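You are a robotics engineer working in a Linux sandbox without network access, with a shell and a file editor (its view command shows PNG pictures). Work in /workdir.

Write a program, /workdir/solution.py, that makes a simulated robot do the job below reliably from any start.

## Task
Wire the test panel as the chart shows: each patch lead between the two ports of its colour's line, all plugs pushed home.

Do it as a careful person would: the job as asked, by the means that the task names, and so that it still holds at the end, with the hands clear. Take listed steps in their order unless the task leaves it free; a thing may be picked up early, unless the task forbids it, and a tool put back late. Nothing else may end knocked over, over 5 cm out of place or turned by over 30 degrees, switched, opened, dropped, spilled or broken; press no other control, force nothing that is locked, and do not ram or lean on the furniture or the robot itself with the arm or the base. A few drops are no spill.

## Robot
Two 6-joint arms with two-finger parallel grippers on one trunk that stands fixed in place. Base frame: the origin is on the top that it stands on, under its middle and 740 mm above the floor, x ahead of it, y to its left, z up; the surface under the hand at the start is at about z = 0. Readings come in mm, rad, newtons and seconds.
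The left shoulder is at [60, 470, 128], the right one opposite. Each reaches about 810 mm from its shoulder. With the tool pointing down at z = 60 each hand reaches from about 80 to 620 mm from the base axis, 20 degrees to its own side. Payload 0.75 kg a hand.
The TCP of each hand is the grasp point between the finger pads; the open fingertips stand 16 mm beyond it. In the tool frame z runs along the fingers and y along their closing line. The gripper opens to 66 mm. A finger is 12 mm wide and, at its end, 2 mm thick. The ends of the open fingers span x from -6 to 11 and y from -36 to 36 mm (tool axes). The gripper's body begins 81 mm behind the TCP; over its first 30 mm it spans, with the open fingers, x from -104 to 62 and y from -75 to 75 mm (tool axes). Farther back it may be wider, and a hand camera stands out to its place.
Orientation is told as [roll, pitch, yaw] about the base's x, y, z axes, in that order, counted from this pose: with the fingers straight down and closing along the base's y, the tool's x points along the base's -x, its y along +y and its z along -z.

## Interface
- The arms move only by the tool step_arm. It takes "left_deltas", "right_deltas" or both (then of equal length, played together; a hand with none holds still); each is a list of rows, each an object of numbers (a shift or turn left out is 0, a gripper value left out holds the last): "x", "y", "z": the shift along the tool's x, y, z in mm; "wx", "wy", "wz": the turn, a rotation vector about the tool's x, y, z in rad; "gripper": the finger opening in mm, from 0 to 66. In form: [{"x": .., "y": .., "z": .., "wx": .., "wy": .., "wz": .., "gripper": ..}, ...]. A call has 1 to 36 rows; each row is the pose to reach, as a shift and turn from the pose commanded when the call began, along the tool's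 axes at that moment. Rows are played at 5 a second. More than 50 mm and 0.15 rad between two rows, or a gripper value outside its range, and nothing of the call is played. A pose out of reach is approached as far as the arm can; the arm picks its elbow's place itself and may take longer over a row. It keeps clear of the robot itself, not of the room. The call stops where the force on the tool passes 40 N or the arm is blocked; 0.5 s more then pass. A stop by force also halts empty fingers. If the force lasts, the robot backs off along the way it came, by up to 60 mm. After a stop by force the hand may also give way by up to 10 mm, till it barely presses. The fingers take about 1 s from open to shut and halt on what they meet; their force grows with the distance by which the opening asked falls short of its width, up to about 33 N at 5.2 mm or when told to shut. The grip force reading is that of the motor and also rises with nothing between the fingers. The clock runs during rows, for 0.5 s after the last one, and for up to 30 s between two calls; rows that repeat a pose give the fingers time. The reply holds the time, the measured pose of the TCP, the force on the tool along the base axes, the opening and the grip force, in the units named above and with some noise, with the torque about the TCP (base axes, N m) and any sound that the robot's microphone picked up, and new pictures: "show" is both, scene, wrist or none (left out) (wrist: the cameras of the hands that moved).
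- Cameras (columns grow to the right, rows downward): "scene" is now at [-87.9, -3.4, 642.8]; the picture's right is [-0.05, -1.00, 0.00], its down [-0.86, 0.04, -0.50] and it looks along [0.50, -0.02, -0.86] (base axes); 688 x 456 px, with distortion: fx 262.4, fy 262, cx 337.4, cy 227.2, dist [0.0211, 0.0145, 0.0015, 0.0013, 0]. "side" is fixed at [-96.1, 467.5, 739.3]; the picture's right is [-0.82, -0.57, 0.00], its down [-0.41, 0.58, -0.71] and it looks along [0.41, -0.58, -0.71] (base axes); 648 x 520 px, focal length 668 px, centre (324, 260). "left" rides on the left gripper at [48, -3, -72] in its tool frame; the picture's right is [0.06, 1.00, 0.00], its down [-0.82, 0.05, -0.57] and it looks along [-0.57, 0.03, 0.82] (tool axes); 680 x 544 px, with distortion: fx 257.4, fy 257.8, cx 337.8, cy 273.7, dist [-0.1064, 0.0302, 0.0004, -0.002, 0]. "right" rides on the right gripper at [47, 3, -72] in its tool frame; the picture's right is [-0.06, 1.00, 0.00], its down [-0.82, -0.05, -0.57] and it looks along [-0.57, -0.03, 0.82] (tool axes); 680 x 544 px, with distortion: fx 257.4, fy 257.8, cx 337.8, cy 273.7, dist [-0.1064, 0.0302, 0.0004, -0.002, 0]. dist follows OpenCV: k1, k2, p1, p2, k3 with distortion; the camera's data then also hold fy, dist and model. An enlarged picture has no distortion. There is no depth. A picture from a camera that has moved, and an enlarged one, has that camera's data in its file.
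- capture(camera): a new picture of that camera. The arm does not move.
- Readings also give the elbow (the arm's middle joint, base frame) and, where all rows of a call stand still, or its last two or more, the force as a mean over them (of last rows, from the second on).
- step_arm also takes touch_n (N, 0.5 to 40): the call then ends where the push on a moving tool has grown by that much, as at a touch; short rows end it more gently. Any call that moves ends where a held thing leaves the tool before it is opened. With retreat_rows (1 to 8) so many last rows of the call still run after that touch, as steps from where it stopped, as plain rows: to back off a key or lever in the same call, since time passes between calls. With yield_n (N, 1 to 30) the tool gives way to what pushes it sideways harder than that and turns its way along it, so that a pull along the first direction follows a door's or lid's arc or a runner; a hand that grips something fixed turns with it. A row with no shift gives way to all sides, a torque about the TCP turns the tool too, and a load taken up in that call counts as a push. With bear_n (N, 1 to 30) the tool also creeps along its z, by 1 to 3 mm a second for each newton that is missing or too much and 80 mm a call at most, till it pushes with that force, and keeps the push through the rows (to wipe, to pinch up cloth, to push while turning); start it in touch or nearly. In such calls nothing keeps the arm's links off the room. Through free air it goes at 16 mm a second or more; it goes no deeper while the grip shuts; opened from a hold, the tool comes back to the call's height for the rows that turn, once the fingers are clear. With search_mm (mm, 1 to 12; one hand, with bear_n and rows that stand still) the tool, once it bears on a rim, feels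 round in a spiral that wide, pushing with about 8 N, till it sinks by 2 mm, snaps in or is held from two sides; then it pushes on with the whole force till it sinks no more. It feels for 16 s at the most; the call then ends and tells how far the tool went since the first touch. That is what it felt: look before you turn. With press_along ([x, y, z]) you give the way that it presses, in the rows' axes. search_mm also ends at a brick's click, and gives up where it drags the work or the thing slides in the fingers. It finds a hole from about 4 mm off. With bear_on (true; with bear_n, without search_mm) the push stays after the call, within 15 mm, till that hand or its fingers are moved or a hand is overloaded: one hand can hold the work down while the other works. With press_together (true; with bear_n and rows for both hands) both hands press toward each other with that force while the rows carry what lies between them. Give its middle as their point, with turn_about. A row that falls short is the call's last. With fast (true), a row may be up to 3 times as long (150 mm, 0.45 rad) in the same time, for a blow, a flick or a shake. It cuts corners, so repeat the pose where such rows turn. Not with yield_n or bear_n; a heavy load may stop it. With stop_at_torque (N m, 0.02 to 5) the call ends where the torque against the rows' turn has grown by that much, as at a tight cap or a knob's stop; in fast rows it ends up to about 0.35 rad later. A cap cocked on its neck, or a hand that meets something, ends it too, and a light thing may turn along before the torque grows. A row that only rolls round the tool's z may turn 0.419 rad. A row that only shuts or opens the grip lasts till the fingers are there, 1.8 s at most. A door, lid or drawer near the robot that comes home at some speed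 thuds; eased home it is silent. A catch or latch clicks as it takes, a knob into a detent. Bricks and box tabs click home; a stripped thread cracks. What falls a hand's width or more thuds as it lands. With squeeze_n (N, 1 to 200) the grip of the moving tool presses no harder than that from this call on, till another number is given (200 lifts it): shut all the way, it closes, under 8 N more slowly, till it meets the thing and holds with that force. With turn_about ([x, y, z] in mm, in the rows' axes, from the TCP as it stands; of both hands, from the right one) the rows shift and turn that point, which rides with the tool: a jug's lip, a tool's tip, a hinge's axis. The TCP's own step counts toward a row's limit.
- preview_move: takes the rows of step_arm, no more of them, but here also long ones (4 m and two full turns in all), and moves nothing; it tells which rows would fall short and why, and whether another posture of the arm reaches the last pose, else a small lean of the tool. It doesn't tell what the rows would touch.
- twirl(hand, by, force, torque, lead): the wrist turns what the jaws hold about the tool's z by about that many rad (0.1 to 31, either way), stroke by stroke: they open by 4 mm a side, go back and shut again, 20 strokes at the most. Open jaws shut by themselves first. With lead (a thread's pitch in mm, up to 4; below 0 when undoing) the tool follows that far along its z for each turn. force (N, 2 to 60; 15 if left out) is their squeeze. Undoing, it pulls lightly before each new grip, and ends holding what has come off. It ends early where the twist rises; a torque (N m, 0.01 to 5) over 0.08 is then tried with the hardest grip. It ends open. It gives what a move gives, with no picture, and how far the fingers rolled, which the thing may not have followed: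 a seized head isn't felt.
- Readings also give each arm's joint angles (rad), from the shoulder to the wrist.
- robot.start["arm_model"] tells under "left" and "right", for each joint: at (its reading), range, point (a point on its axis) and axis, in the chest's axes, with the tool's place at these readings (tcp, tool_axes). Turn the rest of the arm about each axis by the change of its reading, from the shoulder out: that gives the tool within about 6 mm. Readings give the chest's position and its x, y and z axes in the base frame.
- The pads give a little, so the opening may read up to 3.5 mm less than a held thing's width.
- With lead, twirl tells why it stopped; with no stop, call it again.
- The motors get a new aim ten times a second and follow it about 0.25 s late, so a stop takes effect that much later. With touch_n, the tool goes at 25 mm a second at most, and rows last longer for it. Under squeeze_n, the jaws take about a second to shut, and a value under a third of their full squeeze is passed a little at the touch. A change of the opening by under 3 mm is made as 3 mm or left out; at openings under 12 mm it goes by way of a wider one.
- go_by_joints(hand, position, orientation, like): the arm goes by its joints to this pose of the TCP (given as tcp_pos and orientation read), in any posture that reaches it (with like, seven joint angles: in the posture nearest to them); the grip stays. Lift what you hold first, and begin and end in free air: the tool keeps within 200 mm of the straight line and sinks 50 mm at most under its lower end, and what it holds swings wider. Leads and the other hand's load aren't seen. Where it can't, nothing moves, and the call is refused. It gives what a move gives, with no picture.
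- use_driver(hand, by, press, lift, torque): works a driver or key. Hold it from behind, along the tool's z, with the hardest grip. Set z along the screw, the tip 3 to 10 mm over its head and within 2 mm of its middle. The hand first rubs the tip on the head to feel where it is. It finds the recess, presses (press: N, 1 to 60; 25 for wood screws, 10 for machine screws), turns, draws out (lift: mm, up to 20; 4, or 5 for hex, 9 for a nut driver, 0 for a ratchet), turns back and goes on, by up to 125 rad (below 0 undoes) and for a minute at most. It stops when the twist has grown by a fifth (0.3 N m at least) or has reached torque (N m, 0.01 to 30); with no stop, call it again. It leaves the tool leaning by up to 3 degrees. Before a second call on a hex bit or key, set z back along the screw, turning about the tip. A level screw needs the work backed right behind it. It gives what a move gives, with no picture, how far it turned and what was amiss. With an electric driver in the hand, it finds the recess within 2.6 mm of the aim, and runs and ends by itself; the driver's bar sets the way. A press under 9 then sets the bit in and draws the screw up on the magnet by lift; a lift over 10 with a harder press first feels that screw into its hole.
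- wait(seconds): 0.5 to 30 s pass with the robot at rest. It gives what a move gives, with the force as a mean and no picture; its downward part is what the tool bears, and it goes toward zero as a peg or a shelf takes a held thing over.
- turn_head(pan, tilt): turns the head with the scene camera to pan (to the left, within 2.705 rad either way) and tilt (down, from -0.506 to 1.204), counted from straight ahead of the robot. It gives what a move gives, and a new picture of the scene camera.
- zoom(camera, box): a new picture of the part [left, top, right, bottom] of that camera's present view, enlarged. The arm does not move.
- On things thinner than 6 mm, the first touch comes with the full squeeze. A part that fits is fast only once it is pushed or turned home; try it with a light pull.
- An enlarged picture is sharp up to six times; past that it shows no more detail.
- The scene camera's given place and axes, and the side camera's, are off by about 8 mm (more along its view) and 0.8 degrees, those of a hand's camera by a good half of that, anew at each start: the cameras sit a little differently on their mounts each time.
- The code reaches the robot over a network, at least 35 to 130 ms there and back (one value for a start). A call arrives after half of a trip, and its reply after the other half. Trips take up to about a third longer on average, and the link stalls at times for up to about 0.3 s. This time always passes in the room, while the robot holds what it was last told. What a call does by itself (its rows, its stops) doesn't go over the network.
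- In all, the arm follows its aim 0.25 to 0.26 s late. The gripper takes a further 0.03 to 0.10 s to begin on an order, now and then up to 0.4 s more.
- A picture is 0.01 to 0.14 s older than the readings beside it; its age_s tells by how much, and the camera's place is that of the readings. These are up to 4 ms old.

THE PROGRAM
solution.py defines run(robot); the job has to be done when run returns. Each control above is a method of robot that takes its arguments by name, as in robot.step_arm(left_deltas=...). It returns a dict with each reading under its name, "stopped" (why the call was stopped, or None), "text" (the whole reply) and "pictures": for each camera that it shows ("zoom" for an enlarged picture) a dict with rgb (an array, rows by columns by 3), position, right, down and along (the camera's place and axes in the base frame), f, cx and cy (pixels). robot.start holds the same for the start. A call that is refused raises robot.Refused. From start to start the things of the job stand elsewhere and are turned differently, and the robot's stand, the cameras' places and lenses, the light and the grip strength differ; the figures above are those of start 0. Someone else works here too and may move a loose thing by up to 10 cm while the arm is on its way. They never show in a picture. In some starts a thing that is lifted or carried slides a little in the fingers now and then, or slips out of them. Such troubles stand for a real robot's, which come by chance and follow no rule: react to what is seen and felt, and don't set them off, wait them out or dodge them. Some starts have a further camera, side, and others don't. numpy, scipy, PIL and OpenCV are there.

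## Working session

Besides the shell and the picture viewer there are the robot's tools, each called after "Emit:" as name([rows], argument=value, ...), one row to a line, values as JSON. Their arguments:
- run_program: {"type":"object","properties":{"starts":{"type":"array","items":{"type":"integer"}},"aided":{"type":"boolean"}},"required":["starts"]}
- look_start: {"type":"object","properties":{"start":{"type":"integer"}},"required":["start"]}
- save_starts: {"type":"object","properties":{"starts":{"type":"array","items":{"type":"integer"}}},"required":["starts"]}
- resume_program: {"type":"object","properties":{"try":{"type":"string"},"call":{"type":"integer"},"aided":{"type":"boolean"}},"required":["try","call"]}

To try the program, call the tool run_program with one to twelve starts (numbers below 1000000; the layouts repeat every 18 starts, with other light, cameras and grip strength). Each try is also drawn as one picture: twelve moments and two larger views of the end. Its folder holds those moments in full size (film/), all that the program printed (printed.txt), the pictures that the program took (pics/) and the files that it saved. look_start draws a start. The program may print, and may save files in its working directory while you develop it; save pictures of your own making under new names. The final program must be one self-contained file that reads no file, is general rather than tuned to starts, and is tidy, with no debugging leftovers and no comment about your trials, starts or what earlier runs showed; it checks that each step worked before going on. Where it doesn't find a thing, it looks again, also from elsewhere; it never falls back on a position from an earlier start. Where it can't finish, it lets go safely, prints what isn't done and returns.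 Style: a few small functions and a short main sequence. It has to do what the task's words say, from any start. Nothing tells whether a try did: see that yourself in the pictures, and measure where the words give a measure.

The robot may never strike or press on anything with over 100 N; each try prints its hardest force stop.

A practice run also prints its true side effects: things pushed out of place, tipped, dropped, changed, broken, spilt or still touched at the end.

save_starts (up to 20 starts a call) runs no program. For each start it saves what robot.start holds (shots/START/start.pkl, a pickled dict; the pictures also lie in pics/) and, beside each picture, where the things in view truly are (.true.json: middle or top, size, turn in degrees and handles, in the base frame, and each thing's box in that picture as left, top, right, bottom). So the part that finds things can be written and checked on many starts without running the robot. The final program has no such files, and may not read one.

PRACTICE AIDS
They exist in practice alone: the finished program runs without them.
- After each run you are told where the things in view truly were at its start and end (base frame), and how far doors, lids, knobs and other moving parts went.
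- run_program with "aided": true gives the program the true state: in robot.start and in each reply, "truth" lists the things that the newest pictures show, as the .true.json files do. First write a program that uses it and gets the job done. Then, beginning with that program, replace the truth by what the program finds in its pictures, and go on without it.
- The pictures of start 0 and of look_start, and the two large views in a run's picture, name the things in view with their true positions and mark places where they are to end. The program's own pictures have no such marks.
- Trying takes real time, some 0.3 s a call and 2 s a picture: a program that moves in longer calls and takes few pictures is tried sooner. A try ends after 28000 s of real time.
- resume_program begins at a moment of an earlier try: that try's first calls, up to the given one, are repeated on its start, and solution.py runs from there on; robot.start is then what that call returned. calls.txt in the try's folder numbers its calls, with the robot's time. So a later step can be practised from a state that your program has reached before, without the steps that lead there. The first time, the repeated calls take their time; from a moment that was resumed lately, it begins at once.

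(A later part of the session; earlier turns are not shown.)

View /workdir/view/a.png

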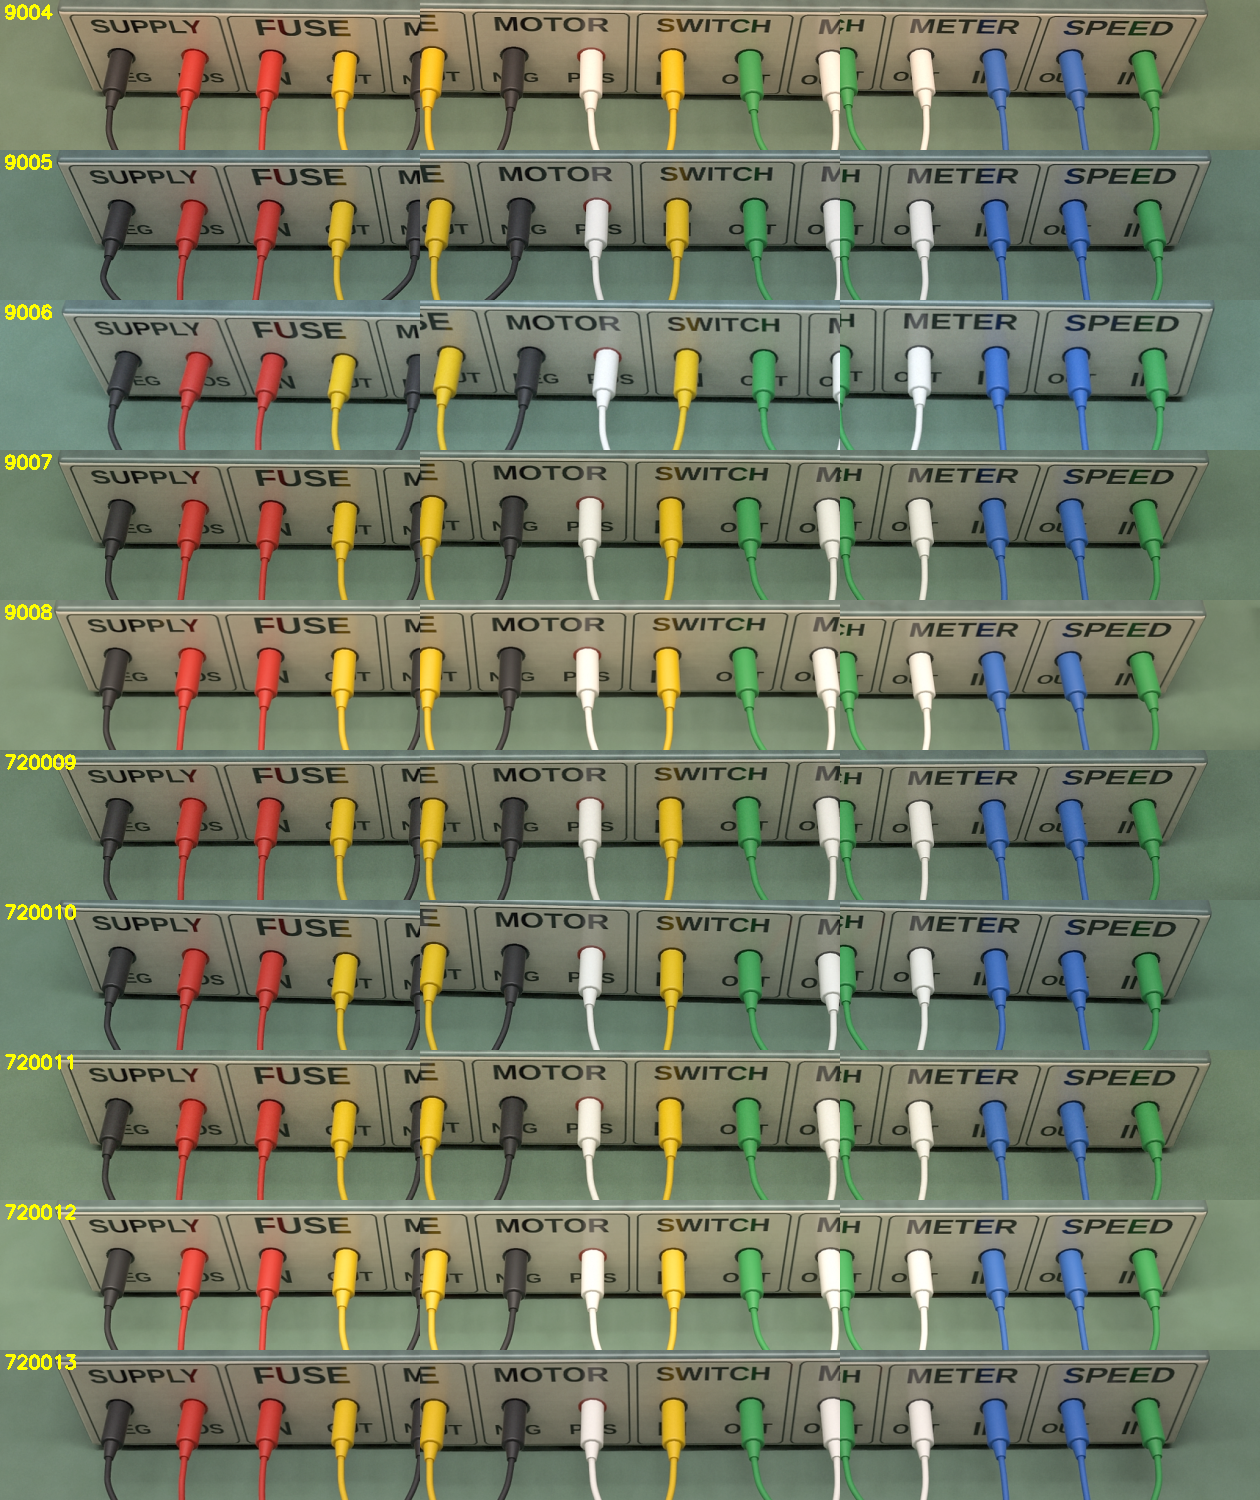

